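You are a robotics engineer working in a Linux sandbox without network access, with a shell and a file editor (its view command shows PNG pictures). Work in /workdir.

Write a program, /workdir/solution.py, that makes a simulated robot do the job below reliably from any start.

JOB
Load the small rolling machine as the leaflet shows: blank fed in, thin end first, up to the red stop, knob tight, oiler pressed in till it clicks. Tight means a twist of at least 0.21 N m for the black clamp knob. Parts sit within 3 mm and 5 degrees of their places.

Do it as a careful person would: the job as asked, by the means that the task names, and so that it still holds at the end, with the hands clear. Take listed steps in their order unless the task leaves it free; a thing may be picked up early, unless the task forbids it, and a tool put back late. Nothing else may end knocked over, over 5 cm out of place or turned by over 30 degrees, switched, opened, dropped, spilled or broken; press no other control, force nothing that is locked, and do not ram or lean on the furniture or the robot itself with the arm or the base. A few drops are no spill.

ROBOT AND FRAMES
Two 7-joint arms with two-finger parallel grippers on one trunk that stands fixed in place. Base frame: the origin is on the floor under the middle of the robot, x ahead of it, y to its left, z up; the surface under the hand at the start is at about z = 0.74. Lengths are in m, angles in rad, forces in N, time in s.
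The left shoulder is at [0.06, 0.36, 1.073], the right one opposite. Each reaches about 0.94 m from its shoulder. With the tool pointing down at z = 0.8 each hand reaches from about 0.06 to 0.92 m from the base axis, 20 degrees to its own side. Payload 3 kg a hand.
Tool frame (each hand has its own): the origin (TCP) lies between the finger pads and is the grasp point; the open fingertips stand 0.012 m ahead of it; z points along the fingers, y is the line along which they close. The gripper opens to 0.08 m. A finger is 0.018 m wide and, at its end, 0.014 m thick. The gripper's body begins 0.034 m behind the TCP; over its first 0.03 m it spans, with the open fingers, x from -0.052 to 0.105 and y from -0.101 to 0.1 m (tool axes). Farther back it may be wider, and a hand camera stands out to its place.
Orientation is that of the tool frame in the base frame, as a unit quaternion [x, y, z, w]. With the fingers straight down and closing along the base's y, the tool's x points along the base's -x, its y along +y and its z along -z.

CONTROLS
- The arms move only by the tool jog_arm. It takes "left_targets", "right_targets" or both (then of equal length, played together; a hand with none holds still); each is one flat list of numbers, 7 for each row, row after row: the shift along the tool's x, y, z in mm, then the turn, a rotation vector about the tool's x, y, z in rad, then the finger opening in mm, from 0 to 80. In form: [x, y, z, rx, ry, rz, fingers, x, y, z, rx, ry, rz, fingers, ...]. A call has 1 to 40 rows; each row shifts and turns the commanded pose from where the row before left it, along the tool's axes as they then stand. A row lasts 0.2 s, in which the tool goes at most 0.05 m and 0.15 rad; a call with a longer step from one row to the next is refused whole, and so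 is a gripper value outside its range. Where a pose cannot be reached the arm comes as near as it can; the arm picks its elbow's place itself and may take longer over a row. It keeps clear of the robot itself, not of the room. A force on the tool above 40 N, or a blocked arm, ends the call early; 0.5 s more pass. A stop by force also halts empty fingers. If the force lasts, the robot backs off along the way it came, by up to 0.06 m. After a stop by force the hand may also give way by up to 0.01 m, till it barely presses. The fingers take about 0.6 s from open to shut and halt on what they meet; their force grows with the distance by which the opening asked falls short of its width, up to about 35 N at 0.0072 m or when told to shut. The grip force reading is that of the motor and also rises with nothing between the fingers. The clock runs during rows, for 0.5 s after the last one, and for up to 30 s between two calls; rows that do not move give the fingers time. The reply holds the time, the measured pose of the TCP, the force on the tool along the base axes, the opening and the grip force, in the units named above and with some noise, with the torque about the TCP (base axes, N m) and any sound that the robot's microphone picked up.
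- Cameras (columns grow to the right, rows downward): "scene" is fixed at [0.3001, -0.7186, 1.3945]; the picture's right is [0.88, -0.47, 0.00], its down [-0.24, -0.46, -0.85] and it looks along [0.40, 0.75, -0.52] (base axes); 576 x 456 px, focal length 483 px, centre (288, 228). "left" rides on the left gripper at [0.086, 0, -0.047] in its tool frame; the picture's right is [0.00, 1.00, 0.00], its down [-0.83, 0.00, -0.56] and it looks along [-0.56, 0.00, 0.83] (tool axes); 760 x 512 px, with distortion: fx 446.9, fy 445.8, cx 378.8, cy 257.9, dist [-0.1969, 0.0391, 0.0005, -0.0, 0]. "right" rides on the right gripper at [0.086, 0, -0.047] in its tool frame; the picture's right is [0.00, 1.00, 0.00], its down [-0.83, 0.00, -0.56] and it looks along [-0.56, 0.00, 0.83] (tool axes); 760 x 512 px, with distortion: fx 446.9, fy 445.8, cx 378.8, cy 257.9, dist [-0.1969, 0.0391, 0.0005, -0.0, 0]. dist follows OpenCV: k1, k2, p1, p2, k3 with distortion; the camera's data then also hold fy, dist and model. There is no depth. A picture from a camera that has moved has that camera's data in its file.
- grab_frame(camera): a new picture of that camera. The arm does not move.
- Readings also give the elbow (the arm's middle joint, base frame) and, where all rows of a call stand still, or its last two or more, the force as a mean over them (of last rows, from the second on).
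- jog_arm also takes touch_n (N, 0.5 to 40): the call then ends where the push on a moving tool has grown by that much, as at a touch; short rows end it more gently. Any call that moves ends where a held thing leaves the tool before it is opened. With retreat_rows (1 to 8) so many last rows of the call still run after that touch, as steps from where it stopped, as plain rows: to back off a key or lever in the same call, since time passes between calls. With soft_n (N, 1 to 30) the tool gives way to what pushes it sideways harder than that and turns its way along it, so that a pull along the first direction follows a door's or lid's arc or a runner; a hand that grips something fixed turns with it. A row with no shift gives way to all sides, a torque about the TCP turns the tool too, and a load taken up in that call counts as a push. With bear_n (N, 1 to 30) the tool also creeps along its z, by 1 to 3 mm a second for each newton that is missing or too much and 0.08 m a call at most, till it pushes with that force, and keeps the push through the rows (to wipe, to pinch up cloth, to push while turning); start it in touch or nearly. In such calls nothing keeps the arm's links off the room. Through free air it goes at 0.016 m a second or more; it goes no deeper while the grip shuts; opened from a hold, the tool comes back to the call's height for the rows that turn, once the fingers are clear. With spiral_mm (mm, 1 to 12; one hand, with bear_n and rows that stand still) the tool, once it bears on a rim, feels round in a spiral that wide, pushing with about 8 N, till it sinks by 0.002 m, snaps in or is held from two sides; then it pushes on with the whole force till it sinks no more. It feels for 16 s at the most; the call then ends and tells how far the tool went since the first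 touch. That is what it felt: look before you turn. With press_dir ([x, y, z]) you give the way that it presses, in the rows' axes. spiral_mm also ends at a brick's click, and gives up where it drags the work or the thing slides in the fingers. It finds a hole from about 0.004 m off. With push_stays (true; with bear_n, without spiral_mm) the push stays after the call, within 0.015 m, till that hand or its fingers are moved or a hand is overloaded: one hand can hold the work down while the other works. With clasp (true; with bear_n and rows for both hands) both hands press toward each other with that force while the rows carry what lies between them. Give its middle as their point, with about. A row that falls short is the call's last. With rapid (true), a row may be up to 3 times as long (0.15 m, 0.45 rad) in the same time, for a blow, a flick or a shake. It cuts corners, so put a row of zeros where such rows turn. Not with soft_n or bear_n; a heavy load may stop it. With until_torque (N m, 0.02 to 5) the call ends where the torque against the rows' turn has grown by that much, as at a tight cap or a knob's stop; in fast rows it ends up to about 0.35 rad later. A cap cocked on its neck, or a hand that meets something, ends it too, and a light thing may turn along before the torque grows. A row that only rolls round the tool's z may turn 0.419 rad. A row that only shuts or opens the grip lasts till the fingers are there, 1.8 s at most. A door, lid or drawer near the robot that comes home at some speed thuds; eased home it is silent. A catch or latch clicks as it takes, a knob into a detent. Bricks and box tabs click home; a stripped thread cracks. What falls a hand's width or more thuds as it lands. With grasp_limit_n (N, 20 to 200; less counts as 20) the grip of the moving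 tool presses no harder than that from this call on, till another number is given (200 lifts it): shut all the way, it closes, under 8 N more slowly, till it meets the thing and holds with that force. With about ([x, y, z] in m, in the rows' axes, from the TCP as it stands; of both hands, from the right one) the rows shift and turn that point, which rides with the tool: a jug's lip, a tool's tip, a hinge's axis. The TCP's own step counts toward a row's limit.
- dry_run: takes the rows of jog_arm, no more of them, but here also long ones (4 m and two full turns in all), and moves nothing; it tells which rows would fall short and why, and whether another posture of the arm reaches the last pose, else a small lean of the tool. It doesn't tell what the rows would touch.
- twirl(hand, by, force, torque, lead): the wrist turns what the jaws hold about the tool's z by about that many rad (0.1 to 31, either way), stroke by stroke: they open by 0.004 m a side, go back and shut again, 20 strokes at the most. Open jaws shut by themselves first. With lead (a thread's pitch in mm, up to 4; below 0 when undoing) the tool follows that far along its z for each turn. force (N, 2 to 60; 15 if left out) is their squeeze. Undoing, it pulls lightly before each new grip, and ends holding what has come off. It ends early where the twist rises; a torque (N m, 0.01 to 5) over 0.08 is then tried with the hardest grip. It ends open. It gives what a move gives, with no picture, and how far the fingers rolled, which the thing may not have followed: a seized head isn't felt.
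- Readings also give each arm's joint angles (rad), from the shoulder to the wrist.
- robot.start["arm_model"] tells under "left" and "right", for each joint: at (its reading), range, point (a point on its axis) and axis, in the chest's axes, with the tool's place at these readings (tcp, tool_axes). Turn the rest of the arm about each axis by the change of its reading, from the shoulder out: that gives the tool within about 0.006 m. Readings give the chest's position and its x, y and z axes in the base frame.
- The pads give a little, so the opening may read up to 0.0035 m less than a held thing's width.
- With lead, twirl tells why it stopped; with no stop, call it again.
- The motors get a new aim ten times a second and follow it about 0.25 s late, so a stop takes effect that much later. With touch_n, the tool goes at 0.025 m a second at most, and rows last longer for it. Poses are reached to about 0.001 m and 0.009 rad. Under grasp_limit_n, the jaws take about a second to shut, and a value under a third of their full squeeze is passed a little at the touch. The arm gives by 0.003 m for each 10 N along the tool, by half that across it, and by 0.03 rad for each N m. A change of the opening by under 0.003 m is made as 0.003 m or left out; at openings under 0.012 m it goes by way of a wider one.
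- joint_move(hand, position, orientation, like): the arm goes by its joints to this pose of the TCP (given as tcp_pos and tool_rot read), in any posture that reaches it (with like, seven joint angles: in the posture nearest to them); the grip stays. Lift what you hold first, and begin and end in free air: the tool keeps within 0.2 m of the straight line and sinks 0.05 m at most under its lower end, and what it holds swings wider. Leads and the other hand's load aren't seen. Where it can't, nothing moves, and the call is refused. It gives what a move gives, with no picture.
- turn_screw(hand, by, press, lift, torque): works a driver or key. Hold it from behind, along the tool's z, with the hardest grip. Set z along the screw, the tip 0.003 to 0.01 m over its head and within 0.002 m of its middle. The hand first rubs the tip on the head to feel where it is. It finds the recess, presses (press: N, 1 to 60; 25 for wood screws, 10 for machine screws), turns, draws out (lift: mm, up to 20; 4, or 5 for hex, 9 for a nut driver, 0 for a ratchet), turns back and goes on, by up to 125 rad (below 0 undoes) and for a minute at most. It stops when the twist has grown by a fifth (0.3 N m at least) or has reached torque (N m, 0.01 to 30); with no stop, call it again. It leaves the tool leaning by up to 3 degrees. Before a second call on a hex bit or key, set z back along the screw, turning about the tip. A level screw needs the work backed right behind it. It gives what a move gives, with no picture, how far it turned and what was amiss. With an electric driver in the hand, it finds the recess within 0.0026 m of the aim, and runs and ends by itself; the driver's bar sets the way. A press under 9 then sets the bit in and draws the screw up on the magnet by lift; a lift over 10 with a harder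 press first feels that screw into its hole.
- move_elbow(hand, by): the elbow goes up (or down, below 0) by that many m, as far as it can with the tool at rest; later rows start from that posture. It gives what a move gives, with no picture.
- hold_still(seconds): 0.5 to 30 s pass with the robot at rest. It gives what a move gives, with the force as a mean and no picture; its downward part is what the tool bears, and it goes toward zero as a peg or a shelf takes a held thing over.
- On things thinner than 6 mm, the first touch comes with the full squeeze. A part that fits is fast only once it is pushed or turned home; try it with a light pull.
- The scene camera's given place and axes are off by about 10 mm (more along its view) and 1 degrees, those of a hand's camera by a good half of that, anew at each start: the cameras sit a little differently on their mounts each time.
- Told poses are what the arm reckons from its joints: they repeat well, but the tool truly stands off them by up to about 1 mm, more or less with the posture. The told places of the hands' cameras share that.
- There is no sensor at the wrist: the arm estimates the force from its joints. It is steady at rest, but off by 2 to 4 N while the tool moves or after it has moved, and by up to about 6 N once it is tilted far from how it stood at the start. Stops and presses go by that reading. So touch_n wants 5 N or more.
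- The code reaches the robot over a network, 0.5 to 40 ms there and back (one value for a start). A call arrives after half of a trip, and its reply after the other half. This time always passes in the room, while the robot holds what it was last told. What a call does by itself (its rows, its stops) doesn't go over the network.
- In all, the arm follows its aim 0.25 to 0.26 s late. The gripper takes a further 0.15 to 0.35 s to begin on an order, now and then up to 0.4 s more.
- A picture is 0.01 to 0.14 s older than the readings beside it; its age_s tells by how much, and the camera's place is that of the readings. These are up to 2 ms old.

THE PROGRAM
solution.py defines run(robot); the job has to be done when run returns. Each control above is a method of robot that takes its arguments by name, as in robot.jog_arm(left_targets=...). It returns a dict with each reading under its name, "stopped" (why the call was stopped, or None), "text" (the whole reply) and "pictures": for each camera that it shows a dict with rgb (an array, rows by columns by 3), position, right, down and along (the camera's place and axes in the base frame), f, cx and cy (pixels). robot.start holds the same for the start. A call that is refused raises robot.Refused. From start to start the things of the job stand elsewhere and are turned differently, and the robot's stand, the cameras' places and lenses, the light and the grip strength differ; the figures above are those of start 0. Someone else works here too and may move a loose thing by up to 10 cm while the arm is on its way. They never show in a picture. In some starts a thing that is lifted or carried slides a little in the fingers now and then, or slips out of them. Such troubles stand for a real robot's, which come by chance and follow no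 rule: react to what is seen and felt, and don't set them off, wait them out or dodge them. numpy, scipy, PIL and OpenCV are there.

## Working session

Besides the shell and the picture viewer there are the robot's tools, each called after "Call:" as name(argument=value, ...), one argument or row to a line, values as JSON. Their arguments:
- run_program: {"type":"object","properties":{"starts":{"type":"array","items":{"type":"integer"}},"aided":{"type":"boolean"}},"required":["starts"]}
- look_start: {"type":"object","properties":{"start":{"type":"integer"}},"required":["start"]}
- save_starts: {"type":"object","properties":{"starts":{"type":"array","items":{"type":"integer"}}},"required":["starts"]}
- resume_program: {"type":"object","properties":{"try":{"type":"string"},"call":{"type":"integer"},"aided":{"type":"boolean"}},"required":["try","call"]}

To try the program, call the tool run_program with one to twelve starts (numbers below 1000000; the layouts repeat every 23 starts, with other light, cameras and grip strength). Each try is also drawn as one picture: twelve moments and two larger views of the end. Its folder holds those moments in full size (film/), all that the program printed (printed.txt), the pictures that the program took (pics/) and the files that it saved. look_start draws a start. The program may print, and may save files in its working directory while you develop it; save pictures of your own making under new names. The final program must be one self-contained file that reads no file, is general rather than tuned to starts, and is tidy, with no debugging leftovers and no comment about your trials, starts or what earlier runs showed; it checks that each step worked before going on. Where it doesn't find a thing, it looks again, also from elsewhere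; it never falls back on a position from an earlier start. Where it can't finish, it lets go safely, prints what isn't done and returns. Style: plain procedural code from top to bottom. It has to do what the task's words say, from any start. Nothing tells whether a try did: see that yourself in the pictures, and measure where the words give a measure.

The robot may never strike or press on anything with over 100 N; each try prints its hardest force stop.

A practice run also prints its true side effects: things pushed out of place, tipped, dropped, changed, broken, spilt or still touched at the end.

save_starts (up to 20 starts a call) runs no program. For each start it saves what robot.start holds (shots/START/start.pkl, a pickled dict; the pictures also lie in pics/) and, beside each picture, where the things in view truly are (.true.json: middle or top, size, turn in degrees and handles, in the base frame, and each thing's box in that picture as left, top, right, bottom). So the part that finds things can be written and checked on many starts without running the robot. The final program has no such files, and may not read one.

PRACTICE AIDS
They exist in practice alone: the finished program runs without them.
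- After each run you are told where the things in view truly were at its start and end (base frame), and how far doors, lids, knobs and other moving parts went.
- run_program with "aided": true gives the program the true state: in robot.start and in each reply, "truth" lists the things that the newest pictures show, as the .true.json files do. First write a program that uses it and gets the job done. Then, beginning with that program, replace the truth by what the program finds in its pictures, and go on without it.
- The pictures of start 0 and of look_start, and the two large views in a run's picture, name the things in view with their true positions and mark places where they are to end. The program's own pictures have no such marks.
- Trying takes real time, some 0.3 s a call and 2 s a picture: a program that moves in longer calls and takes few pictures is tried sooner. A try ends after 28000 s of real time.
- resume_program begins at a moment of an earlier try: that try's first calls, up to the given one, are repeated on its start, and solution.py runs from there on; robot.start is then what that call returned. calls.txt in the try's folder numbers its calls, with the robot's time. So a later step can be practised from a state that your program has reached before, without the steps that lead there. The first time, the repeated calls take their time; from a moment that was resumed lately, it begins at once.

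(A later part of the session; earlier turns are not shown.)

View /workdir/runs/065_start117/film.png

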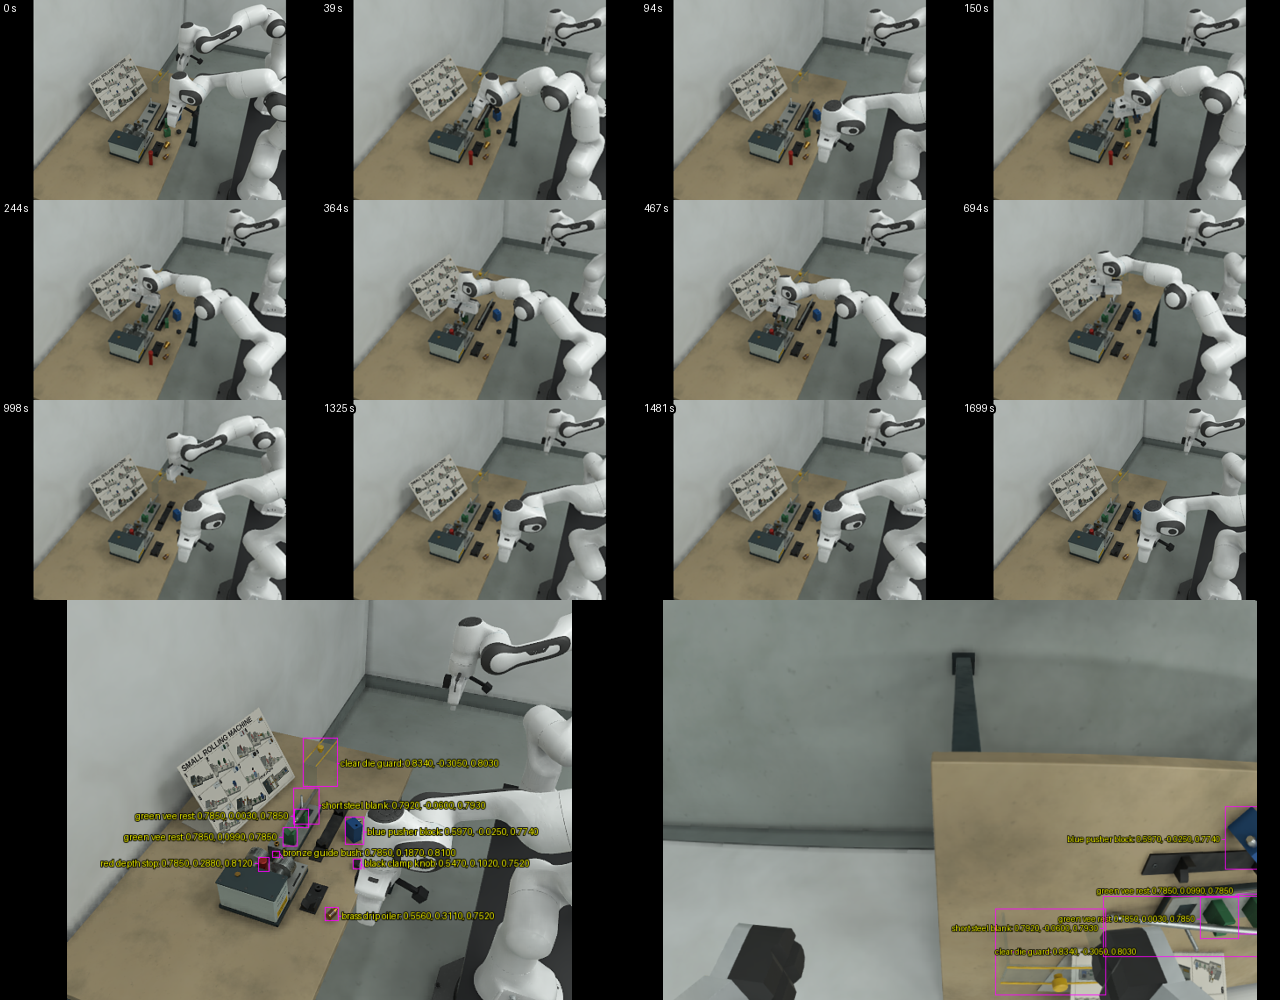

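```bash
cd /workdir && tools/lg 065_start119 "===== blank" 170 | grep -v review | cut -c1-150 | head -70
```

```text
 727.8 #379 ===== blank call 379
 727.8 #379 plan blank via None blank right direct 7.4 detour inf
 742.2 #382 again blank 0.88 [735.02 -68.25 765.52 0.07 -127.25 -127.25] [1.58 0.08]
 745.0 #384 again blank 0.88 [735.09 -69. 765.89 0. 127.28 127.28] [0.84 0.06]
 749.1 #387 down None [-0.53 0.37 -0.48 -0.29 0. 0.25] [-2.2 0.1 1.]
 750.5 #388 grip 13.700000000000001 14 29.6 [-0.6 -0.9 1.3]
 755.4 #391 TORTURE drop blank [-100.49 -219.5 57.9]
 755.4 #391 TROUBLE the blank has slipped out of the fingers
 755.4 #391 ===== blank call 391
 771.7 #400 find blank 0.77 754 [735.04 -71.57 765.86 0.02 127.27 127.27]
 771.7 #400 plan blank via None blank right direct 7.4 detour inf
 807.3 #402 again blank 0.90 [734.84 -70.96 765.88 0.04 127.27 127.26] [0.64 0.01]
 810.1 #404 again blank 0.88 [734.87 -70.69 765.8 0.07 127.25 127.24] [0.28 0.03]
 814.2 #407 down None [-0.22 -0.79 0.1 0.15 0.11 -0.27] [0.8 0.8 2.6]
 815.6 #408 grip 13.700000000000001 14 30.3 [-2.6 2.5 2.9]
 818.5 #411 in hand blank False 0.79 [2.12 -0.01 -0.61 0.06 9.79 0.04]
 821.4 #413 in hand blank True 0.86 [-0.02 -0.02 0.04 0.01 0. 0.02]
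 821.4 #413 machine [-0.24 -0.06 0.58] [-0. 0.01 -0.02]
 821.4 #413 off [30.61 0.2]
 821.4 #413 TROUBLE the blank has slid too far in the fingers
 821.4 #413 ===== blank call 413
 824.6 #415 TORTURE drop blank [-0.13 -191.34 137.2]
 824.6 #415 TROUBLE the blank has slipped out of the fingers
 824.6 #415 ===== blank call 415
 838.8 #423 find blank 0.65 68 [558.02 103.93 746.74 0.08 -127.24 -127.24]
 838.8 #423 plan blank via None blank right direct 7.2 detour inf
 874.0 #425 again blank 0.37 [553.57 106.33 746.74 0.02 -127.27 -127.27] [5.06 0.06]
 876.9 #427 again blank 0.35 [553.09 109.26 746.7 0.08 127.24 127.24] [2.96 0.09]
 876.9 #427 TROUBLE the blank lies otherwise than it seemed
 876.9 #427 ===== blank call 427
 879.3 #428 plan blank via None blank right direct 7.2 detour inf
 884.7 #430 again blank 0.32 [552.73 108.82 746.72 0.02 127.27 127.27] [0.57 0.06]
 887.6 #432 again blank 0.39 [551.46 110.61 746.74 0.03 127.27 127.27] [2.19 0.01]
 891.7 #435 down None [-0.43 0.17 -0.82 0.01 -0.07 0.14] [-0.2 1.8 1.3]
 893.1 #436 grip 0.0 14 24.4 [-0.2 1.8 1.3]
 895.1 #438 TROUBLE the fingers did not close on the blank as they should
 895.1 #438 ===== blank call 438
 915.4 #448 find blank 0.28 27 [837.07 32.02 810.47 -90. 0.62 -0.61]
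 973.4 #470 find blank 0.19 -19 [833.72 26.43 814.11 -89.99 0.25 -0.24]
 973.4 #470 TROUBLE the blank is not to be seen
 973.4 #470 ===== blank call 470
1015.4 #478 find blank 0.30 24 [836.43 77.56 810.74 -89.99 0.07 -0.06]
1071.0 #500 find blank 0.19 -17 [835.19 8.96 810.5 -90.02 0.08 -0.07]
1071.0 #500 TROUBLE the blank is not to be seen
1071.0 #500 ===== blank call 500
1113.2 #508 find blank 0.27 25 [836.61 32.11 810.52 -89.99 0.38 -0.37]
1169.1 #530 find blank 0.17 -44 [836.96 27.51 809.92 -90.04 0.28 -0.27]
1169.1 #530 TROUBLE the blank is not to be seen
1169.1 #530 ===== blank call 530
1206.3 #538 find blank 0.30 25 [836.6 77.48 810.68 -90. -0.03 0.04]
1206.3 #538 ===== finish blank call 538
1230.4 #541 watch blank 0.12 [0.92 -0.39 12.37 0.01 -0.02 0.]
1230.4 #541 TROUBLE the blank is not where it was left
1230.4 #541 ===== blank call 541
1249.4 #550 find blank 0.69 70 [557.99 -37.28 746.73 90. 0.09 0.09]
1249.4 #550 chain 1 1
1249.4 #550 plan blank via None blank None direct inf detour 11.9
1282.6 #552 again blank 0.39 [553.29 -40.82 746.74 90. 0.03 0.03] [5.88 0.07]
1285.6 #554 again blank 0.48 [553.23 -44.13 746.73 90. 0.03 0.03] [3.31 0.01]
1285.6 #554 TROUBLE the blank lies otherwise than it seemed
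1285.6 #554 ===== blank call 554
1287.9 #555 push plan_push 28.7 [0.5 0.87 0.] 55 2.2
1287.9 #555 push plan_drag 28.7 [0.5 0.87 0.] 55 1.6
1297.8 #557 again blank 0.37 [552.88 -47.37 746.74 90. -0.05 -0.05] [3.26 0.1]
1300.6 #559 again blank 0.26 [552.21 -48.26 746.67 90. 0.16 0.16] [1.11 0.27]
1300.6 #559 TROUBLE the blank is no longer where it was
1300.6 #559 ===== blank call 559
1321.8 #569 find blank 0.36 74 [779.88 -122.51 813.78 -16.17 141.22 -84.6]
1321.8 #569 plan blank via None blank right direct 8.0 detour inf
1355.0 #571 again blank 0.02 [781.91 -121.39 813.78 -16.7 141. -84.43] [2.32 0.39]
```

```bash
cd /workdir && tools/lg 065_start118 "===== front" 170 | grep -E "=====|TORT|TROUB|find |plan |push |put back|again" | cut -c1-150 | awk '!/push plan/ || n++<30' | head -110
```

```text
 40.0 #22 ===== front rest call 22
 40.0 #22 plan front rest via None front rest right direct 7.9 detour inf
 78.8 #25 again front rest 0.77 [727.64 -442.88 740.4 -0.05 -0.03 112.71] [0.42 0.2]
 81.1 #27 again front rest 0.72 [727.3 -442.85 740.08 -0.04 -0.03 113.03] [0.46 0.32]
 93.3 #37 TORTURE drop front rest [-11.57 -127.03 47.98]
 93.3 #37 TROUBLE the front rest has slipped out of the fingers
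 93.3 #37 ===== front rest call 37
 107.7 #46 find front rest 0.70 319 [725.57 -348.54 762.17 -67.15 76.54 82.85]
 107.7 #46 plan front rest via None front rest right direct 9.0 detour 8.9
 126.4 #48 again front rest 0.76 [884.02 -430.51 740.06 -0.01 0.01 -159.82] [0.52 0.03]
 128.5 #50 again front rest 0.55 [884.13 -430.32 739.97 -0.02 0.01 -159.8] [0.24 0.02]
 143.8 #59 TROUBLE the front rest has slipped out of the fingers
 143.8 #59 ===== front rest call 59
 160.6 #69 find front rest 0.72 387 [816.62 -307.08 762.22 0.01 -0.01 -2.87]
 160.6 #69 plan front rest via None front rest right direct 2.8 detour inf
 184.2 #71 again front rest 0.69 [816.36 -306.73 761.96 0.01 -0. -2.97] [0.51 0.1]
 186.1 #73 again front rest 0.60 [816.23 -306.52 761.79 0.03 0. -2.97] [0.29 0.02]
 195.3 #81 TORTURE drop front rest [30.3 -105.93 54.87]
 195.3 #81 TROUBLE the front rest has slipped out of the fingers
 195.3 #81 ===== front rest call 81
 211.2 #90 find front rest 0.75 403 [816.2 -306.19 762.24 -0. 0. 177.11]
 211.2 #90 plan front rest via None front rest right direct 2.8 detour inf
 239.2 #92 again front rest 0.74 [815.94 -305.75 761.92 0.01 -0.01 177.03] [0.6 0.08]
 241.1 #94 again front rest 0.69 [815.88 -305.68 761.67 0.03 -0.02 176.94] [0.27 0.08]
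 265.9 #119 ===== finish front rest call 119
 265.9 #119 ===== rear rest call 119
 265.9 #119 plan rear rest via None blank None direct inf detour 8.5
 279.6 #121 again blank 0.77 [685.37 -419.33 765.93 0.06 -127.26 -127.25] [0.77 0.02]
 282.4 #123 again blank 0.85 [685.39 -419.48 766.06 0.06 -127.26 -127.25] [0.2 0.]
 294.0 #132 TORTURE drop blank [-104.14 -139.93 77.65]
 294.0 #132 TROUBLE the blank has slipped out of the fingers
 294.0 #132 ===== rear rest call 132
 317.3 #144 find blank 0.72 677 [685.19 -420.23 766.52 0.06 -127.25 -127.25]
 317.3 #144 plan rear rest via None blank None direct inf detour 8.5
 352.9 #146 again blank 0.74 [684.74 -420.7 766.45 0.05 127.26 127.26] [0.65 0.1]
 355.6 #148 again blank 0.90 [684.83 -420.52 766.25 0.02 127.27 127.27] [0.29 0.02]
 365.5 #155 TORTURE drop blank [-100.38 -219.55 76.97]
 365.5 #155 TROUBLE the blank has slipped out of the fingers
 365.5 #155 ===== rear rest call 155
 381.6 #164 find blank 0.73 681 [685.34 -420.09 766.4 0.04 -127.26 -127.26]
 381.6 #164 plan rear rest via None blank None direct inf detour 8.5
 417.4 #166 again blank 0.74 [685.61 -419.25 766.37 0.08 -127.24 -127.24] [0.88 0.03]
 420.1 #168 again blank 0.87 [685.23 -419.39 766.55 0.08 127.24 127.24] [0.45 0.15]
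 446.4 #187 again blank 0.44 [658.12 94.59 747.33 -69.37 69.15 69.17] [1.04 0.1]
 446.4 #187 push plan_push 30.6 [-0.34 0.94 0.] 35 4.5
 446.4 #187 push plan_push 29.2 [-0.17 0.98 0.] 35 4.5
 479.2 #200 find rear rest 0.74 361 [721.03 -315.07 762.15 -62.6 78.41 78.68]
 479.2 #200 push plan_push 28.2 [-0.64 0.77 0.] 10 4.7
 479.2 #200 push plan_push 27.9 [-0.77 0.64 0.] 10 inf
 479.2 #200 push plan_push 27.6 [-0.87 0.5 0.] 10 inf
 479.2 #200 push plan_push 27.6 [-0.94 0.34 0.] 10 inf
 479.2 #200 push plan_push 26.3 [-0.98 0.17 0.] 10 inf
 479.2 #200 push plan_push 26.3 [-0.5 0.87 0.] 10 4.5
 479.2 #200 push plan_push 25.7 [-0.34 0.94 0.] 35 4.5
 527.3 #213 find rear rest 0.72 350 [717.66 -306.15 762.72 -59.78 81.61 80.9]
 527.3 #213 push plan_push 27.2 [-1. 0. 0.] 10 8.4
 527.3 #213 push plan_push 27.1 [-0.98 -0.17 0.] 10 5.1
 527.3 #213 push plan_push 26.8 [-0.98 0.17 0.] 10 6.8
 527.3 #213 push plan_push 26.5 [-0.94 -0.34 0.] 10 6.2
 527.3 #213 push plan_push 25.5 [-0.94 0.34 0.] 10 13.6
 527.3 #213 push plan_push 25.0 [-0.87 -0.5 0.] 10 4.4
 527.3 #213 push plan_push 24.3 [-0.77 -0.64 0.] 10 8.0
 579.7 #226 find rear rest 0.70 339 [719.31 -307.52 763.28 -60.15 85.79 91.95]
 579.7 #226 push plan_push 23.2 [-0.87 -0.5 0.] 10 4.6
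 633.4 #239 find rear rest 0.72 321 [731.02 -308.21 761.5 -42.8 107.04 112.47]
 633.4 #239 push plan_push 3.7 [-0.77 0.64 0.] 20 inf
 633.4 #239 push plan_push 3.2 [-1. 0. 0.] 10 inf
 633.4 #239 push plan_push 3.1 [-0.98 0.17 0.] 10 inf
 633.4 #239 push plan_push 3.0 [-0.98 -0.17 0.] 10 6.2
 633.4 #239 push plan_push 3.0 [-0.94 0.34 0.] 10 inf
 633.4 #239 push plan_push 2.8 [-0.94 -0.34 0.] 10 7.2
 633.4 #239 push plan_push 2.8 [-0.87 0.5 0.] 10 inf
 633.4 #239 push plan_push 2.8 [-0.64 0.77 0.] 20 inf
 633.4 #239 push plan_push 2.7 [-0.77 -0.64 0.] 20 inf
 633.4 #239 push plan_push 2.5 [-0.87 -0.5 0.] 10 5.3
 633.4 #239 push plan_push 2.4 [-0.77 0.64 0.] 10 inf
 633.4 #239 push plan_push 2.1 [-0.77 -0.64 0.] 10 inf
 633.4 #239 push plan_push 2.0 [-0.64 0.77 0.] 10 inf
 670.1 #244 TROUBLE the rear rest has not got to its place
 670.1 #244 ===== rear rest call 244
 683.5 #252 find rear rest 0.70 330 [729.07 -299.05 752.14 0.09 -127.24 -127.25]
 731.5 #265 find rear rest 0.68 309 [728.83 -289.59 752.26 0.06 127.21 127.23]
 785.9 #278 find rear rest 0.64 263 [728.84 -281.28 752.34 0.02 127.24 127.26]
 785.9 #278 TROUBLE the rear rest can neither be taken nor pushed
 785.9 #278 ===== rear rest call 278
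 819.6 #286 find rear rest 0.64 263 [728.93 -281.3 752.18 -0.03 127.26 127.27]
 819.6 #286 TROUBLE the rear rest can neither be taken nor pushed
 819.6 #286 ===== rear rest call 286
 864.2 #297 find rear rest 0.64 264 [728.91 -281.26 752.35 0.11 -127.25 -127.26]
 864.2 #297 TROUBLE the rear rest can neither be taken nor pushed
 864.2 #297 ===== rear rest call 297
 900.8 #305 find rear rest 0.64 259 [728.95 -281.27 752.26 0.13 -127.25 -127.25]
 900.8 #305 TROUBLE the rear rest can neither be taken nor pushed
 900.8 #305 ===== rear rest call 305
 937.6 #313 find rear rest 0.65 267 [728.97 -281.2 752.28 0.15 -127.24 -127.24]
 937.6 #313 TROUBLE the rear rest can neither be taken nor pushed
 937.6 #313 ===== rear rest call 313
 973.1 #321 find rear rest 0.64 262 [728.8 -281.23 752.34 0.1 127.2 127.2]
 973.1 #321 TROUBLE the rear rest can neither be taken nor pushed
 973.1 #321 ===== rear rest call 321
1008.7 #329 find rear rest 0.65 266 [728.91 -281.25 752.28 -0.03 127.27 127.28]
1008.7 #329 TROUBLE the rear rest can neither be taken nor pushed
1008.7 #329 ===== rear rest call 329
1043.7 #337 find rear rest 0.64 259 [728.86 -281.27 752.27 0.03 127.22 127.24]
1043.7 #337 TROUBLE the rear rest can neither be taken nor pushed
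1043.7 #337 ===== rear rest call 337
1082.1 #345 find rear rest 0.65 264 [728.84 -281.27 752.24 0.02 127.24 127.25]
1082.1 #345 TROUBLE the rear rest can neither be taken nor pushed
1082.1 #345 ===== rear rest call 345
1118.7 #353 find rear rest 0.64 261 [728.92 -281.22 752.25 0.1 -127.25 -127.27]
```

```bash
cd /workdir && tools/lg 065_start120 "===== blank" 170 | grep -E "=====|TORT|TROUB|find |plan |put back|watch|blank (pushed|home)" | cut -c1-150 | awk '!/push plan/ || n++<10' | head -110
```

```text
 681.3 #372 ===== blank call 372
 681.3 #372 plan blank via None blank right direct 6.4 detour inf
 711.2 #384 TORTURE drop blank [-99.75 -220.63 58.1]
 711.2 #384 TROUBLE the blank has slipped out of the fingers
 711.2 #384 ===== blank call 384
 727.4 #393 find blank 0.74 719 [685.64 -20.77 766.98 0.15 127.21 127.21]
 727.4 #393 plan blank via None blank right direct 6.4 detour inf
 779.7 #409 TORTURE drop blank [0.37 -192.35 103.97]
 779.7 #409 TROUBLE the blank has slipped out of the fingers
 779.7 #409 ===== blank call 409
 795.6 #418 find blank 0.63 581 [791.1 2.54 813.61 -2.59 -124.06 -130.16]
 795.6 #418 plan blank via None blank right direct 7.1 detour inf
 855.9 #441 watch blank 0.86 [1.77 -2.05 -116.67 0.01 0.07 -0.01]
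 855.9 #441 ===== finish blank call 441
 860.5 #443 watch blank 0.63 [2.52 -1.58 -121.83 0.02 0.22 0.]
 874.0 #447 blank pushed None [0.14 -5.1 0.03] [2.1 -0.6 1.5]
 875.1 #448 blank home [0.04 -0.3 0.53] [1.7 -1.3 2.1]
 879.9 #452 watch blank 0.52 [0.59 -1.24 -3.09 -0.02 -1.12 0.]
 879.9 #452 TROUBLE the blank is not yet home
 879.9 #452 ===== blank call 452
 879.9 #452 ===== finish blank call 452
 882.3 #454 watch blank 0.61 [0.62 -1.01 -0.38 -0.02 -1.25 0.]
 889.8 #458 blank pushed None [-0.6 -5.39 -0.91] [1.3 -1.2 1.]
 890.9 #459 blank home [0.3 0.41 -0.91] [2.3 -3.2 1.5]
 895.9 #463 watch blank 0.60 [0.57 -1. -0.02 -0.02 -1.23 0.]
 895.9 #463 ===== pusher call 463
 895.9 #463 plan pusher via knob knob None direct inf detour 11.0
 924.7 #477 TORTURE drop knob [-25.73 -435.29 124.32]
 924.7 #477 TROUBLE the knob has slipped out of the fingers
 924.7 #477 ===== pusher call 477
 937.8 #485 find knob 0.46 75 [785.4 -365.07 764.5 174.46 44.26 0.03]
 937.8 #485 plan pusher via None pusher right direct 5.1 detour inf
 969.7 #499 TORTURE drop pusher [-47.98 -311.07 47.99]
 969.7 #499 TROUBLE the pusher has slipped out of the fingers
 969.7 #499 ===== pusher call 499
 985.8 #508 find pusher 0.73 521 [698.02 -94.65 763.77 6.02 -124.43 -124.45]
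 985.8 #508 plan pusher via None pusher None direct inf detour 27.3
1030.2 #523 TORTURE drop pusher [-120.2 141.17 161.48]
1030.2 #523 TROUBLE the pusher has slipped out of the fingers
1030.2 #523 ===== pusher call 523
1045.2 #531 find pusher 0.71 380 [540.18 360.81 765.61 -1.55 89.99 1.58]
1045.2 #531 plan pusher via None pusher None direct inf detour inf
1101.4 #544 find pusher 0.67 420 [564.1 387.73 765.45 7.9 89.73 -7.84]
1101.4 #544 plan pusher via None pusher None direct inf detour inf
1166.0 #560 find pusher 0.64 390 [573.6 391.13 765.3 7.71 89.75 -7.67]
1166.0 #560 plan pusher via None pusher None direct inf detour inf
1219.3 #573 find pusher 0.66 390 [567.48 383.01 765.5 123.48 -7.94 123.51]
1219.3 #573 plan pusher via None pusher None direct inf detour 29.8
1248.2 #583 TROUBLE the fingers did not close on the pusher as they should
1248.2 #583 ===== pusher call 583
1263.2 #592 find pusher 0.68 406 [565.64 372.15 765.44 4.77 89.89 -4.75]
1263.2 #592 plan pusher via None pusher None direct inf detour inf
1332.2 #608 find pusher 0.63 387 [578.57 388.1 765.65 11.58 89.44 -11.53]
1332.2 #608 plan pusher via None pusher None direct inf detour inf
1385.4 #621 find pusher 0.67 407 [561.67 369.08 765.48 16.63 88.86 -16.59]
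1385.4 #621 plan pusher via None pusher None direct inf detour inf
1452.1 #637 find pusher 0.70 430 [579.89 401.69 765.51 22.21 87.98 -22.17]
1452.1 #637 plan pusher via None pusher None direct inf detour inf
1492.0 #650 find pusher 0.68 411 [574.99 398.18 765.47 24.26 87.58 -24.18]
1492.0 #650 plan pusher via None pusher None direct inf detour inf
1536.2 #663 find pusher 0.69 422 [575.56 401.74 765.3 19.23 88.47 -19.21]
1536.2 #663 plan pusher via None pusher None direct inf detour inf
1564.8 #668 TROUBLE the pusher has not got to its place
1564.8 #668 ===== pusher call 668
1586.6 #679 find pusher 0.69 424 [580.21 410.11 765.31 22.37 87.95 -22.32]
1586.6 #679 plan pusher via None pusher None direct inf detour inf
1627.0 #692 find pusher 0.66 388 [576.59 407.41 765.57 24.38 87.56 -24.31]
1627.0 #692 plan pusher via None pusher None direct inf detour inf
1676.2 #705 find pusher 0.68 410 [588.01 408.96 765.49 24.46 87.55 -24.38]
1676.2 #705 plan pusher via None pusher None direct inf detour inf
1723.2 #721 find pusher 0.67 409 [583.5 405.44 765.45 26.17 87.19 -26.1]
1723.2 #721 plan pusher via None pusher None direct inf detour inf
1764.0 #734 find pusher 0.66 405 [575.56 401.67 765.58 26.5 87.12 -26.41]
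1764.0 #734 plan pusher via None pusher None direct inf detour inf
1811.0 #747 find pusher 0.67 413 [578.59 401.8 765.49 26.64 87.07 -26.58]
1811.0 #747 plan pusher via None pusher None direct inf detour inf
1839.6 #752 TROUBLE the pusher has not got to its place
1839.6 #752 ===== pusher call 752
1862.0 #763 find pusher 0.69 415 [582.66 408.15 765.58 24.1 87.62 -24.03]
1862.0 #763 plan pusher via None pusher None direct inf detour inf
1901.9 #776 find pusher 0.66 399 [576.84 404.16 765.39 25.84 87.25 -25.77]
1901.9 #776 plan pusher via None pusher None direct inf detour inf
1943.4 #789 find pusher 0.65 411 [584.29 412.72 765.56 30.52 86.17 -30.45]
1943.4 #789 plan pusher via None pusher None direct inf detour inf
1989.3 #805 find pusher 0.63 388 [577.93 409.17 765.87 32.85 85.56 -32.79]
1989.3 #805 plan pusher via None pusher None direct inf detour inf
2037.6 #818 find pusher 0.64 390 [582.75 414.83 765.69 31.68 85.88 -31.63]
2037.6 #818 plan pusher via None pusher None direct inf detour inf
2094.2 #834 find pusher 0.61 367 [588.46 421.29 765.49 31.78 85.85 -31.73]
2094.2 #834 plan pusher via None pusher None direct inf detour inf
2125.8 #839 TROUBLE the pusher has not got to its place
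2125.8 #839 ===== pusher call 839
2138.9 #847 find pusher 0.63 385 [588.59 421. 765.68 32.79 85.59 -32.74]
2138.9 #847 plan pusher via None pusher None direct inf detour inf
2188.0 #860 find pusher 0.64 392 [588.86 420.98 765.64 33.16 85.48 -33.11]
2188.0 #860 plan pusher via None pusher None direct inf detour inf
2238.2 #876 find pusher 0.65 398 [589.05 420.91 765.66 33.75 85.32 -33.7]
2238.2 #876 plan pusher via None pusher None direct inf detour inf
2291.2 #889 find pusher 0.64 395 [589.67 420.73 765.69 35.15 84.92 -35.11]
2291.2 #889 plan pusher via None pusher None direct inf detour inf
2355.8 #905 find pusher 0.65 403 [589.65 420.62 765.66 35.05 84.94 -35.02]
2355.8 #905 plan pusher via None pusher None direct inf detour inf
2411.9 #918 find pusher 0.65 403 [589.51 420.54 765.68 34.96 84.97 -34.91]
2411.9 #918 plan pusher via None pusher None direct inf detour inf
2460.7 #924 TROUBLE the pusher has not got to its place
2460.7 #924 ===== pusher call 924
2473.3 #932 find pusher 0.60 354 [541.13 540.99 765.32 3.04 89.95 -3.1]
2473.3 #932 plan pusher via None pusher None direct inf detour inf
2531.9 #945 find pusher 0.62 371 [590.99 557.17 765.05 -6.77 89.81 6.75]
2531.9 #945 plan pusher via None pusher None direct inf detour inf
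```

```bash
cd /workdir; wc -l src/*.py; cat tools/build.sh tools/final.sh; ls runs | tail -20
```

```text
    10 src/00_head.py
   204 src/10_geom.py
   124 src/20_models.py
   296 src/30_see.py
   151 src/40_room.py
   212 src/50_move.py
   266 src/60_find.py
   237 src/70_plan.py
   544 src/80_act.py
   261 src/85_steps.py
   204 src/90_job.py
  2509 total
#!/bin/bash
# usage: build.sh [dev hook files...]  -> solution.py
cd /workdir; cat src/*.py "$@" > solution.py; python -c "import ast;ast.parse(open('solution.py').read())" && wc -l solution.py
#!/bin/bash
cd /workdir; cat src/*.py | grep -vE '^\s*(log|mark_)\(' > solution.py
python - <<'P'
import ast,re
s=open('/workdir/solution.py').read();t=ast.parse(s)
assert not re.search(r'\b(p6|mark_)\(|[^.]\blog\(',s)
names=[n.id for n in ast.walk(t) if isinstance(n,ast.Name) and isinstance(n.ctx,ast.Load)]
for n in t.body:
    for x in ([n.name] if isinstance(n,(ast.FunctionDef,ast.ClassDef)) else [y.id for g in getattr(n,'targets',[]) for y in ast.walk(g) if isinstance(y,ast.Name) and isinstance(y.ctx,ast.Store)]):
        if x not in names and x!='run': print('unused global',x)
for f in ast.walk(t):
    if isinstance(f,ast.FunctionDef):
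        used={n.id for n in ast.walk(f) if isinstance(n,ast.Name) and isinstance(n.ctx,ast.Load)}
        for x in {n.id for n in ast.walk(f) if isinstance(n,ast.Name) and isinstance(n.ctx,ast.Store)}|{a.arg for a in f.args.args}:
            if x not in used and x!='_': print('unused',f.name,x)
print(len(s.split('\n')),'lines; longest',max(map(len,s.split('\n'))))
P
062_start102
062_start103
062_start104
062_start105
062_start106
062_start107
062_start108
063_start109
063_start110
063_start111
063_start112
063_start113
063_start114
063_start115
063_start116
064_start115
065_start117
065_start118
065_start119
065_start120
```

```bash
cd /workdir; cat src/60_find.py
```

```text
# ---------------------------------------------------------------- finding the parts

VOXEL = 3.0
ROUGH = [(3, 8), (3, 4), (3, 0), (2, 0)]
PAINTED = {k: skin([MODELS[k]["solids"][i] for i in solids], 7.0) for k, (_, solids) in PAINT.items()}
BODY_MIDDLE = {"pusher": (0, 0, 34), "oiler": (0, 0, 30)}
SKINS = {k: skin(model["solids"], 5.0) for k, model in MODELS.items()}


def stance(part_kind, axis, degrees):
    """The part as it lies on a level top, with its middle over the origin."""
    pose = turn(axis, degrees)
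    middle = carry(pose, MODELS[part_kind]["middle"])
    return shift(-middle[0], -middle[1], -carry(pose, MODELS[part_kind]["corners"])[:, 2].min()) @ pose


def middle_of(name, pose=None):
    return carry(PARTS[name] if pose is None else pose, model_of(name)["middle"])


def blind_spots(view, colour):
    """The pixels in which the machine or the leaflet may pass for a part of that colour."""
    if "fixed" not in view:
        view["fixed"] = outline_mask(view, surroundings(*PARTS), 2)
    return view["fixed"] & (colour in ("black", "grey"))


def colour_share(views, colour, points):
    votes = [colour_votes(view, colour, points, blind_spots(view, colour)) for view in views]
    return np.sum([v[0] for v in votes], 0) / (np.sum([v[1] for v in votes], 0) + 0.3)


def in_sight(view, points, others):
    """Which of these points none of the other things hides."""
    seen = np.ones(len(points), bool)
    for model, pose in others:
        seen[seen] = ~hidden_by(model, pose, points[seen], camera(view)[:3, 3])
    return seen


def colour_match(part_kind, pose, views, others):
    """How much of the part's unhidden outline its colour fills, less what spills over it: 0 to 1."""
    colour, painted = PAINT[part_kind]
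    solids = [MODELS[part_kind]["solids"][i] for i in painted]
    filled, total = 0, 1
    for view in views:
        outlines = [project(view, carry(pose, part["corners"]))[0].round().astype(np.int32) for part in solids
                    if carry(inv(camera(view)) @ pose, part["corners"])[:, 2].min() > 10]
        if not outlines:
            continue
        low = (np.vstack(outlines).min(0) - 14).clip(0)
        crop = np.s_[low[1]:max(np.vstack(outlines)[:, 1].max() + 14, 0), low[0]:max(np.vstack(outlines)[:, 0].max() + 14, 0)]
        shown, free = colours(view)[colour][crop], view["free"][crop]
        if shown.size:
            inside = np.zeros(shown.shape, np.uint8)
            for outline in outlines:
                cv2.fillConvexPoly(inside, cv2.convexHull(outline - low.astype(np.int32)), 1)
            around = (widened(inside, 12) > widened(inside, 2)) & ~blind_spots(view, colour)[crop]
            area = (free & (inside > 0)).sum() * in_sight(view, carry(pose, PAINTED[part_kind][::2]), others).mean()
            filled += min((shown & free & (inside > 0)).sum(), area)
            total += area + (shown & free & around).sum()
    return filled / total


def judge(part_kind, pose, views, others):
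    """A fit with its merit (0 to 1) and its weight of evidence, by the part's edges and its colour."""
    support, count = edge_support(MODELS[part_kind], pose, views, others)
    sunk = carry(pose, MODELS[part_kind]["corners"])[:, 2].min() < SCENE["bench"] - 4
    match = 0.0 if sunk else colour_match(part_kind, pose, views, others)
    usual = abs(angle_between(pose[:3, 2], EZ) - STANCES[part_kind][0][1]) < 20
    return {"pose": pose, "merit": support * min(1.0, match / (0.38 if part_kind == "guard" else 0.5)) * min(1.0, count / 40),
            "evidence": (support - 0.2) * count * match * (1.0 if usual else 0.85)}


def fit_lying(part_kind, pose, views, others, leaning=False):
    """Fits a part that lies still. Unless it may lean, its height and tilt are kept; on the bare bench the blank is flat."""
    if part_kind == "blank" and height_at(height_map(others), carry(pose, SKINS["blank"])).max() < SCENE["bench"] + 1:
        flat = upright(pose, EZ, unit(pose[:3, 2] * (1, 1, 0)))
        pose, leaning = frame((*pose[:2, 3], SCENE["bench"] + 7), flat[:3, :3]), False
    tilt = (6.0 if leaning else 0.05) / MODELS[part_kind]["radius"]
    spread = [6, 6, 4 if leaning else 0.4, tilt, tilt, 0.2]
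    return judge(part_kind, refine(MODELS[part_kind], pose, views, others, spread, ROUGH), views, others)


def best_fit(part_kind, guesses, views, others):
    """The best of the fits from these guesses; a leaning one counts only where it is clearly better."""
    views = [v for v in views if project(v, carry(guesses[0], SKINS[part_kind]))[1].any()]
    if not views:
        return {"pose": guesses[0], "merit": 0.0, "evidence": 0.0}
    level = max((fit_lying(part_kind, guess, views, others) for guess in guesses), key=lambda fit: fit["evidence"])
    leaning = fit_lying(part_kind, level["pose"], views, others, True)
    better = leaning["merit"] > level["merit"] + (0.06 if len(views) > 1 else 0.15)
    differs = max(angle_between(leaning["pose"][2, :3], level["pose"][2, :3]), abs(leaning["pose"][2, 3] - level["pose"][2, 3])) > 3
    return leaning if better and differs else level


def look_alikes(part_kind, pose):
    """The pose, and those that are easily taken for it: turned about the vertical, or end for end."""
    centre = frame(carry(pose, BODY_MIDDLE.get(part_kind, MODELS[part_kind]["middle"])))
    angles = (0, 30, 60) if part_kind == "stop" else (0, 20, 40) if part_kind == "knob" else (0, 180)
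    return [centre @ turn(EZ, angle) @ inv(centre) @ pose for angle in angles]


def guesses_at(part_kind, spot, views):
    """The poses near this spot that lay most of the part within its colour, for each way it can lie."""
    ground = cv2.erode(SCENE["ground"], np.ones((7, 7)))
    half = int((MODELS[part_kind]["radius"] + 24) / VOXEL)
    corner = np.array([*(spot - half * VOXEL), SCENE["bench"]])
    size = np.array([2 * half + 1, 2 * half + 1, int((2 * MODELS[part_kind]["radius"] + 30) / VOXEL)]).clip(max=(99, 99, 54))
    share = colour_share(views, PAINT[part_kind][0], np.moveaxis(np.indices(size), 0, -1) * VOXEL + corner)
    share = ndimage.gaussian_filter(share, 0.7)
    span = 45 if part_kind == "stop" else 18
    offsets = np.mgrid[-span:span + 1:3, -span:span + 1:3, :1].reshape(3, -1).T + (*spot, SCENE["bench"])
    guesses = []
    for number, lie in enumerate(STANCES[part_kind]):
        period = 360 // SECTORS[part_kind] if lie[1] % 180 == 0 else 360
        lying, tries = stance(part_kind, *lie), []
        if part_kind == "guard":      # only its top has a colour
            lying = frame(carry(lying, PAINTED["guard"]).mean(0) * (-1, -1, 0)) @ lying
        for yaw in range(0, period, 4 if part_kind == "guard" else 10):
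            pose = turn(EZ, yaw) @ lying
            lowest = carry(pose, SKINS[part_kind])
            lowest = lowest[lowest[:, 2] < 12][::3] + offsets[:, None]
            places = offsets + np.outer((height_at(ground, lowest) - lowest[..., 2]).max(1).clip(0), EZ)
            cells = np.round((carry(pose, PAINTED[part_kind][::2]) + places[:, None] - corner) / VOXEL).astype(int).clip(0, size - 1)
            gain = share[cells[..., 0], cells[..., 1], cells[..., 2]].mean(1)
            tries.append((gain.max(), shift(*places[gain.argmax()]) @ pose))
        gains = np.array([t[0] for t in tries])
        peaks = [t for t, top in zip(tries, ndimage.maximum_filter1d(gains, 5, mode="wrap")) if t[0] >= top]
        guesses += sorted(peaks, key=lambda t: -t[0])[:2] + ([] if number or part_kind == "guard" else tries[::2])
    best = max(gain for gain, _ in guesses)
    return [pose for gain, pose in guesses if gain > max(0.75 * best, 0.15)]


def over_bench(points):
    cells = np.round((points[..., :2] - PLAN[0, 0]) / CELL).astype(int).clip(0, np.array(PLAN.shape[:2]) - 1)
    return SCENE["top"][cells[..., 0], cells[..., 1]]


def colour_hull(part_kind, views, others, corner, size, step):
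    """On a grid of points, the share of the pictures that show the part's colour, of those that can see the point."""
    colour = PAINT[part_kind][0]
    points = np.moveaxis(np.indices(size), 0, -1) * step + corner
    votes = [colour_votes(view, colour, points, blind_spots(view, colour)) for view in views]
    highest = height_at(widened(height_map(others), 20), points) + 2 * MODELS[part_kind]["radius"]
    some = (np.sum([shown for shown, _ in votes], 0) >= 2) & over_bench(points) & (points[..., 2] < highest)
    able = np.array([counts[some] & in_sight(view, points[some], others) for view, (_, counts) in zip(views, votes)])
    agree = (able & np.array([shown[some] for shown, _ in votes])).sum(0)
    share = np.zeros(size, np.float32)
    share[some] = np.where(agree >= 2, agree / (able.sum(0) + 0.2), 0)
    return share


def lumps(share, count):
    """The grid cells of the largest lumps in a colour hull."""
    labels = ndimage.label(ndimage.binary_dilation(share > 0.75, iterations=2))[0] * (share > 0.75)
    sizes = np.bincount(labels.ravel())[1:]
    return [np.argwhere(labels == 1 + k) for k in np.argsort(-sizes)[:count] if sizes[k] > max(5, 0.15 * sizes.max())]


def tumbled_guesses(part_kind, views, share, corner, cells):
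    """Poses of any tilt in which a part lies within a lump of its colour and spans it in each picture."""
    painted = PAINTED[part_kind][::len(PAINTED[part_kind]) // 120 + 1]
    lump, centre = cells * VOXEL + corner, painted.mean(0)
    compass = ring(np.zeros(3), EZ, 1.0, 12)[:, :2].T
    spans = [(project(view, lump)[0] @ compass).max(0) for view in views]
    random = np.random.default_rng(0)

    def fill(axes, places):
        points = (painted - centre) @ axes.transpose(0, 2, 1) + places[:, None]
        within = ndimage.map_coordinates(share, np.moveaxis((points - corner) / VOXEL, -1, 0), order=1).mean(1)
        short = [(span - (project(view, points)[0] @ compass).max(1)).clip(0).mean(1) for view, span in zip(views, spans)]
        return within - np.mean(short, 0) / 15

    axes, places = Rotation.random(400, random).as_matrix(), np.tile(lump.mean(0), (400, 1))
    score = fill(axes, places)
    for size in np.geomspace(10, 1, 70):
        new_axes = Rotation.from_rotvec(random.normal(0, size / MODELS[part_kind]["radius"], places.shape)).as_matrix() @ axes
        new_places = places + random.normal(0, size / 2, places.shape)
        new_score = fill(new_axes, new_places)
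        better = new_score > score
        axes[better], places[better], score[better] = new_axes[better], new_places[better], new_score[better]
        kept = np.argsort(-score)[:int(len(score) * 0.985)]
        axes, places, score = axes[kept], places[kept], score[kept]
    guesses = []
    for pose in (frame(place, turned_axes) @ frame(-centre) for place, turned_axes in zip(places, axes)):
        if all(max(apart(part_kind, pose, other)) > 10 for other in guesses):
            guesses.append(pose)
    return guesses[:24]


def search_tumbled(part_kind, views, others, near):
    """Fits of a part that may have fallen near this spot and come to rest in any way."""
    corner = np.array([*(near[:2] - 70 * VOXEL), SCENE["bench"]])
    share = colour_hull(part_kind, views, others, corner, (141, 141, 56), VOXEL)
    smooth, found = ndimage.gaussian_filter(share, 0.6), []
    for cells in lumps(share, 2):
        fits = [fit_lying(part_kind, guess, views, others, True) for guess in tumbled_guesses(part_kind, views, smooth, corner, cells)]
        fits = [fit_lying(part_kind, fit["pose"], views, others, True) for fit in sorted(fits, key=lambda f: -f["evidence"])[:8]]
        found.append(max(fits, key=lambda fit: fit["evidence"]))
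    return found


def blank_guesses(views):
    """The blank shows as a long bright strip with nothing bright beside it, at whatever height it lies."""
    found = []
    for z in (7, 26, RAIL_Z + 7, AXIS_Z):
        grey = plan_view(views, "grey", SCENE["bench"] + z)
        strip = [(grey, (-150, 150, -4, 4), 1.0), (grey, (-150, 150, 12, 20), -0.6), (grey, (-150, 150, -20, -12), -0.6)]
        pose = best_overlay(strip, range(0, 180, 4), SCENE["bench"] + z)[1]
        yaw = np.degrees(np.arctan2(pose[1, 0], pose[0, 0]))
        found.append(best_overlay(strip, yaw + np.arange(-3, 4), SCENE["bench"] + z))
    return [pose @ turn(EZ, flip) @ turn(EZ, 90) @ turn(EX, 90) @ shift(0, 0, along)
            for _, pose in sorted(found, key=lambda f: -f[0])[:3] for flip in (0, 180) for along in (-10, 0, 10)]


def colour_spots(part_kind, views, near=None):
    """The spots of the bench over which the pictures show the part's colour best, one for each peak."""
    colour = PAINT[part_kind][0]
    blinds = [blind_spots(view, colour) for view in views]
    heights = (118, 28) if part_kind == "guard" else (14, 38) if part_kind in ("rest", "pusher", "stop") else (15,)
    floor = height_at(cv2.erode(SCENE["ground"], np.ones((7, 7))), PLAN).clip(max=SCENE["bench"] + PLATE_Z * (part_kind != "guard"))
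    plan = ndimage.gaussian_filter(np.max([plan_view(views, colour, floor + z, blinds) for z in heights], 0), 2.0)
    plan *= ndimage.binary_dilation(SCENE["top"], iterations=12 if part_kind == "guard" else 6)
    if near is not None:
        plan[np.linalg.norm(PLAN - near[:2], axis=-1) > 120 + MODELS[part_kind]["radius"].clip(40)] = 0
    tops, count = ndimage.label((plan >= ndimage.maximum_filter(plan, 11)) & (plan > max(0.2, 0.45 * plan.max())))
    cells = ndimage.maximum_position(plan, tops, range(1, count + 1)) if count else []
    return [PLAN[cell] for cell in sorted(cells, key=lambda cell: -plan[cell])[:7]]


def search(part_kind, views, others, near=None):
    """Where the pictures show a part of this kind: a list of fits, the best first."""
    if part_kind == "blank":
        groups = [blank_guesses(views)]
    else:
        groups = [guesses_at(part_kind, spot, views) for spot in colour_spots(part_kind, views, near)]
    found = [best_fit(part_kind, guesses, views, others) for guesses in groups if guesses]
    found = [best_fit(part_kind, look_alikes(part_kind, fit["pose"]), views, others) for fit in found if fit["merit"] > 0.1]
    if near is not None:
        found += [{**fit, "evidence": 0.9 * fit["evidence"]} for fit in search_tumbled(part_kind, views, others, near)]
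    for model, pose in others:
        found = [f for f in found if (depth_in(model, carry(inv(pose) @ f["pose"], PAINTED[part_kind])) > -2).mean() < 0.3]
    return sorted(found, key=lambda fit: -fit["evidence"])


def find_leaflet(views):
    """The leaflet by the edge where the bench's colour gives way to paper, then by its outline."""
    others = [(MACHINE, SCENE["machine"])]
    blinds = [outline_mask(view, others, 2) for view in views]
    bench = plan_view(views, "bench", SCENE["bench"], blinds)
    paper = plan_view(views, "grey", SCENE["bench"], blinds)
    paper[(PLAN[..., 0] < SCENE["machine"][0, 3] + 40)] = 0
    _, pose = best_overlay([(bench, (-24, -4, -210, 210), 1.0), (bench, (4, 60, -210, 210), -1.0), (paper, (4, 60, -210, 210), 0.5),
                            (bench, (0, 40, 215, 245), 0.3), (bench, (0, 40, -245, -215), 0.3)], range(-30, 31, 3), SCENE["bench"])
    return refine(LEAFLET, pose, views, others, [10, 20, 0.1, 1e-3, 1e-3, 0.05], [(3, 20), (3, 10), (3, 4), (2, 0)])


def find_top(views):
    """Where the bench's top is, short of its edges."""
    patches = ndimage.label(ndimage.binary_opening(plan_view(views, "bench", SCENE["bench"]) > 0.45, iterations=2))[0]
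    sizes = np.bincount(patches.ravel())[1:]
    cells = np.argwhere(np.isin(patches, 1 + np.nonzero(sizes > 0.2 * sizes.max())[0]))
    top = cv2.fillConvexPoly(np.zeros(PLAN.shape[:2], np.uint8), cv2.convexHull(cells[:, ::-1].astype(np.int32)), 1)
    return ndimage.binary_erosion(top, iterations=4)
```

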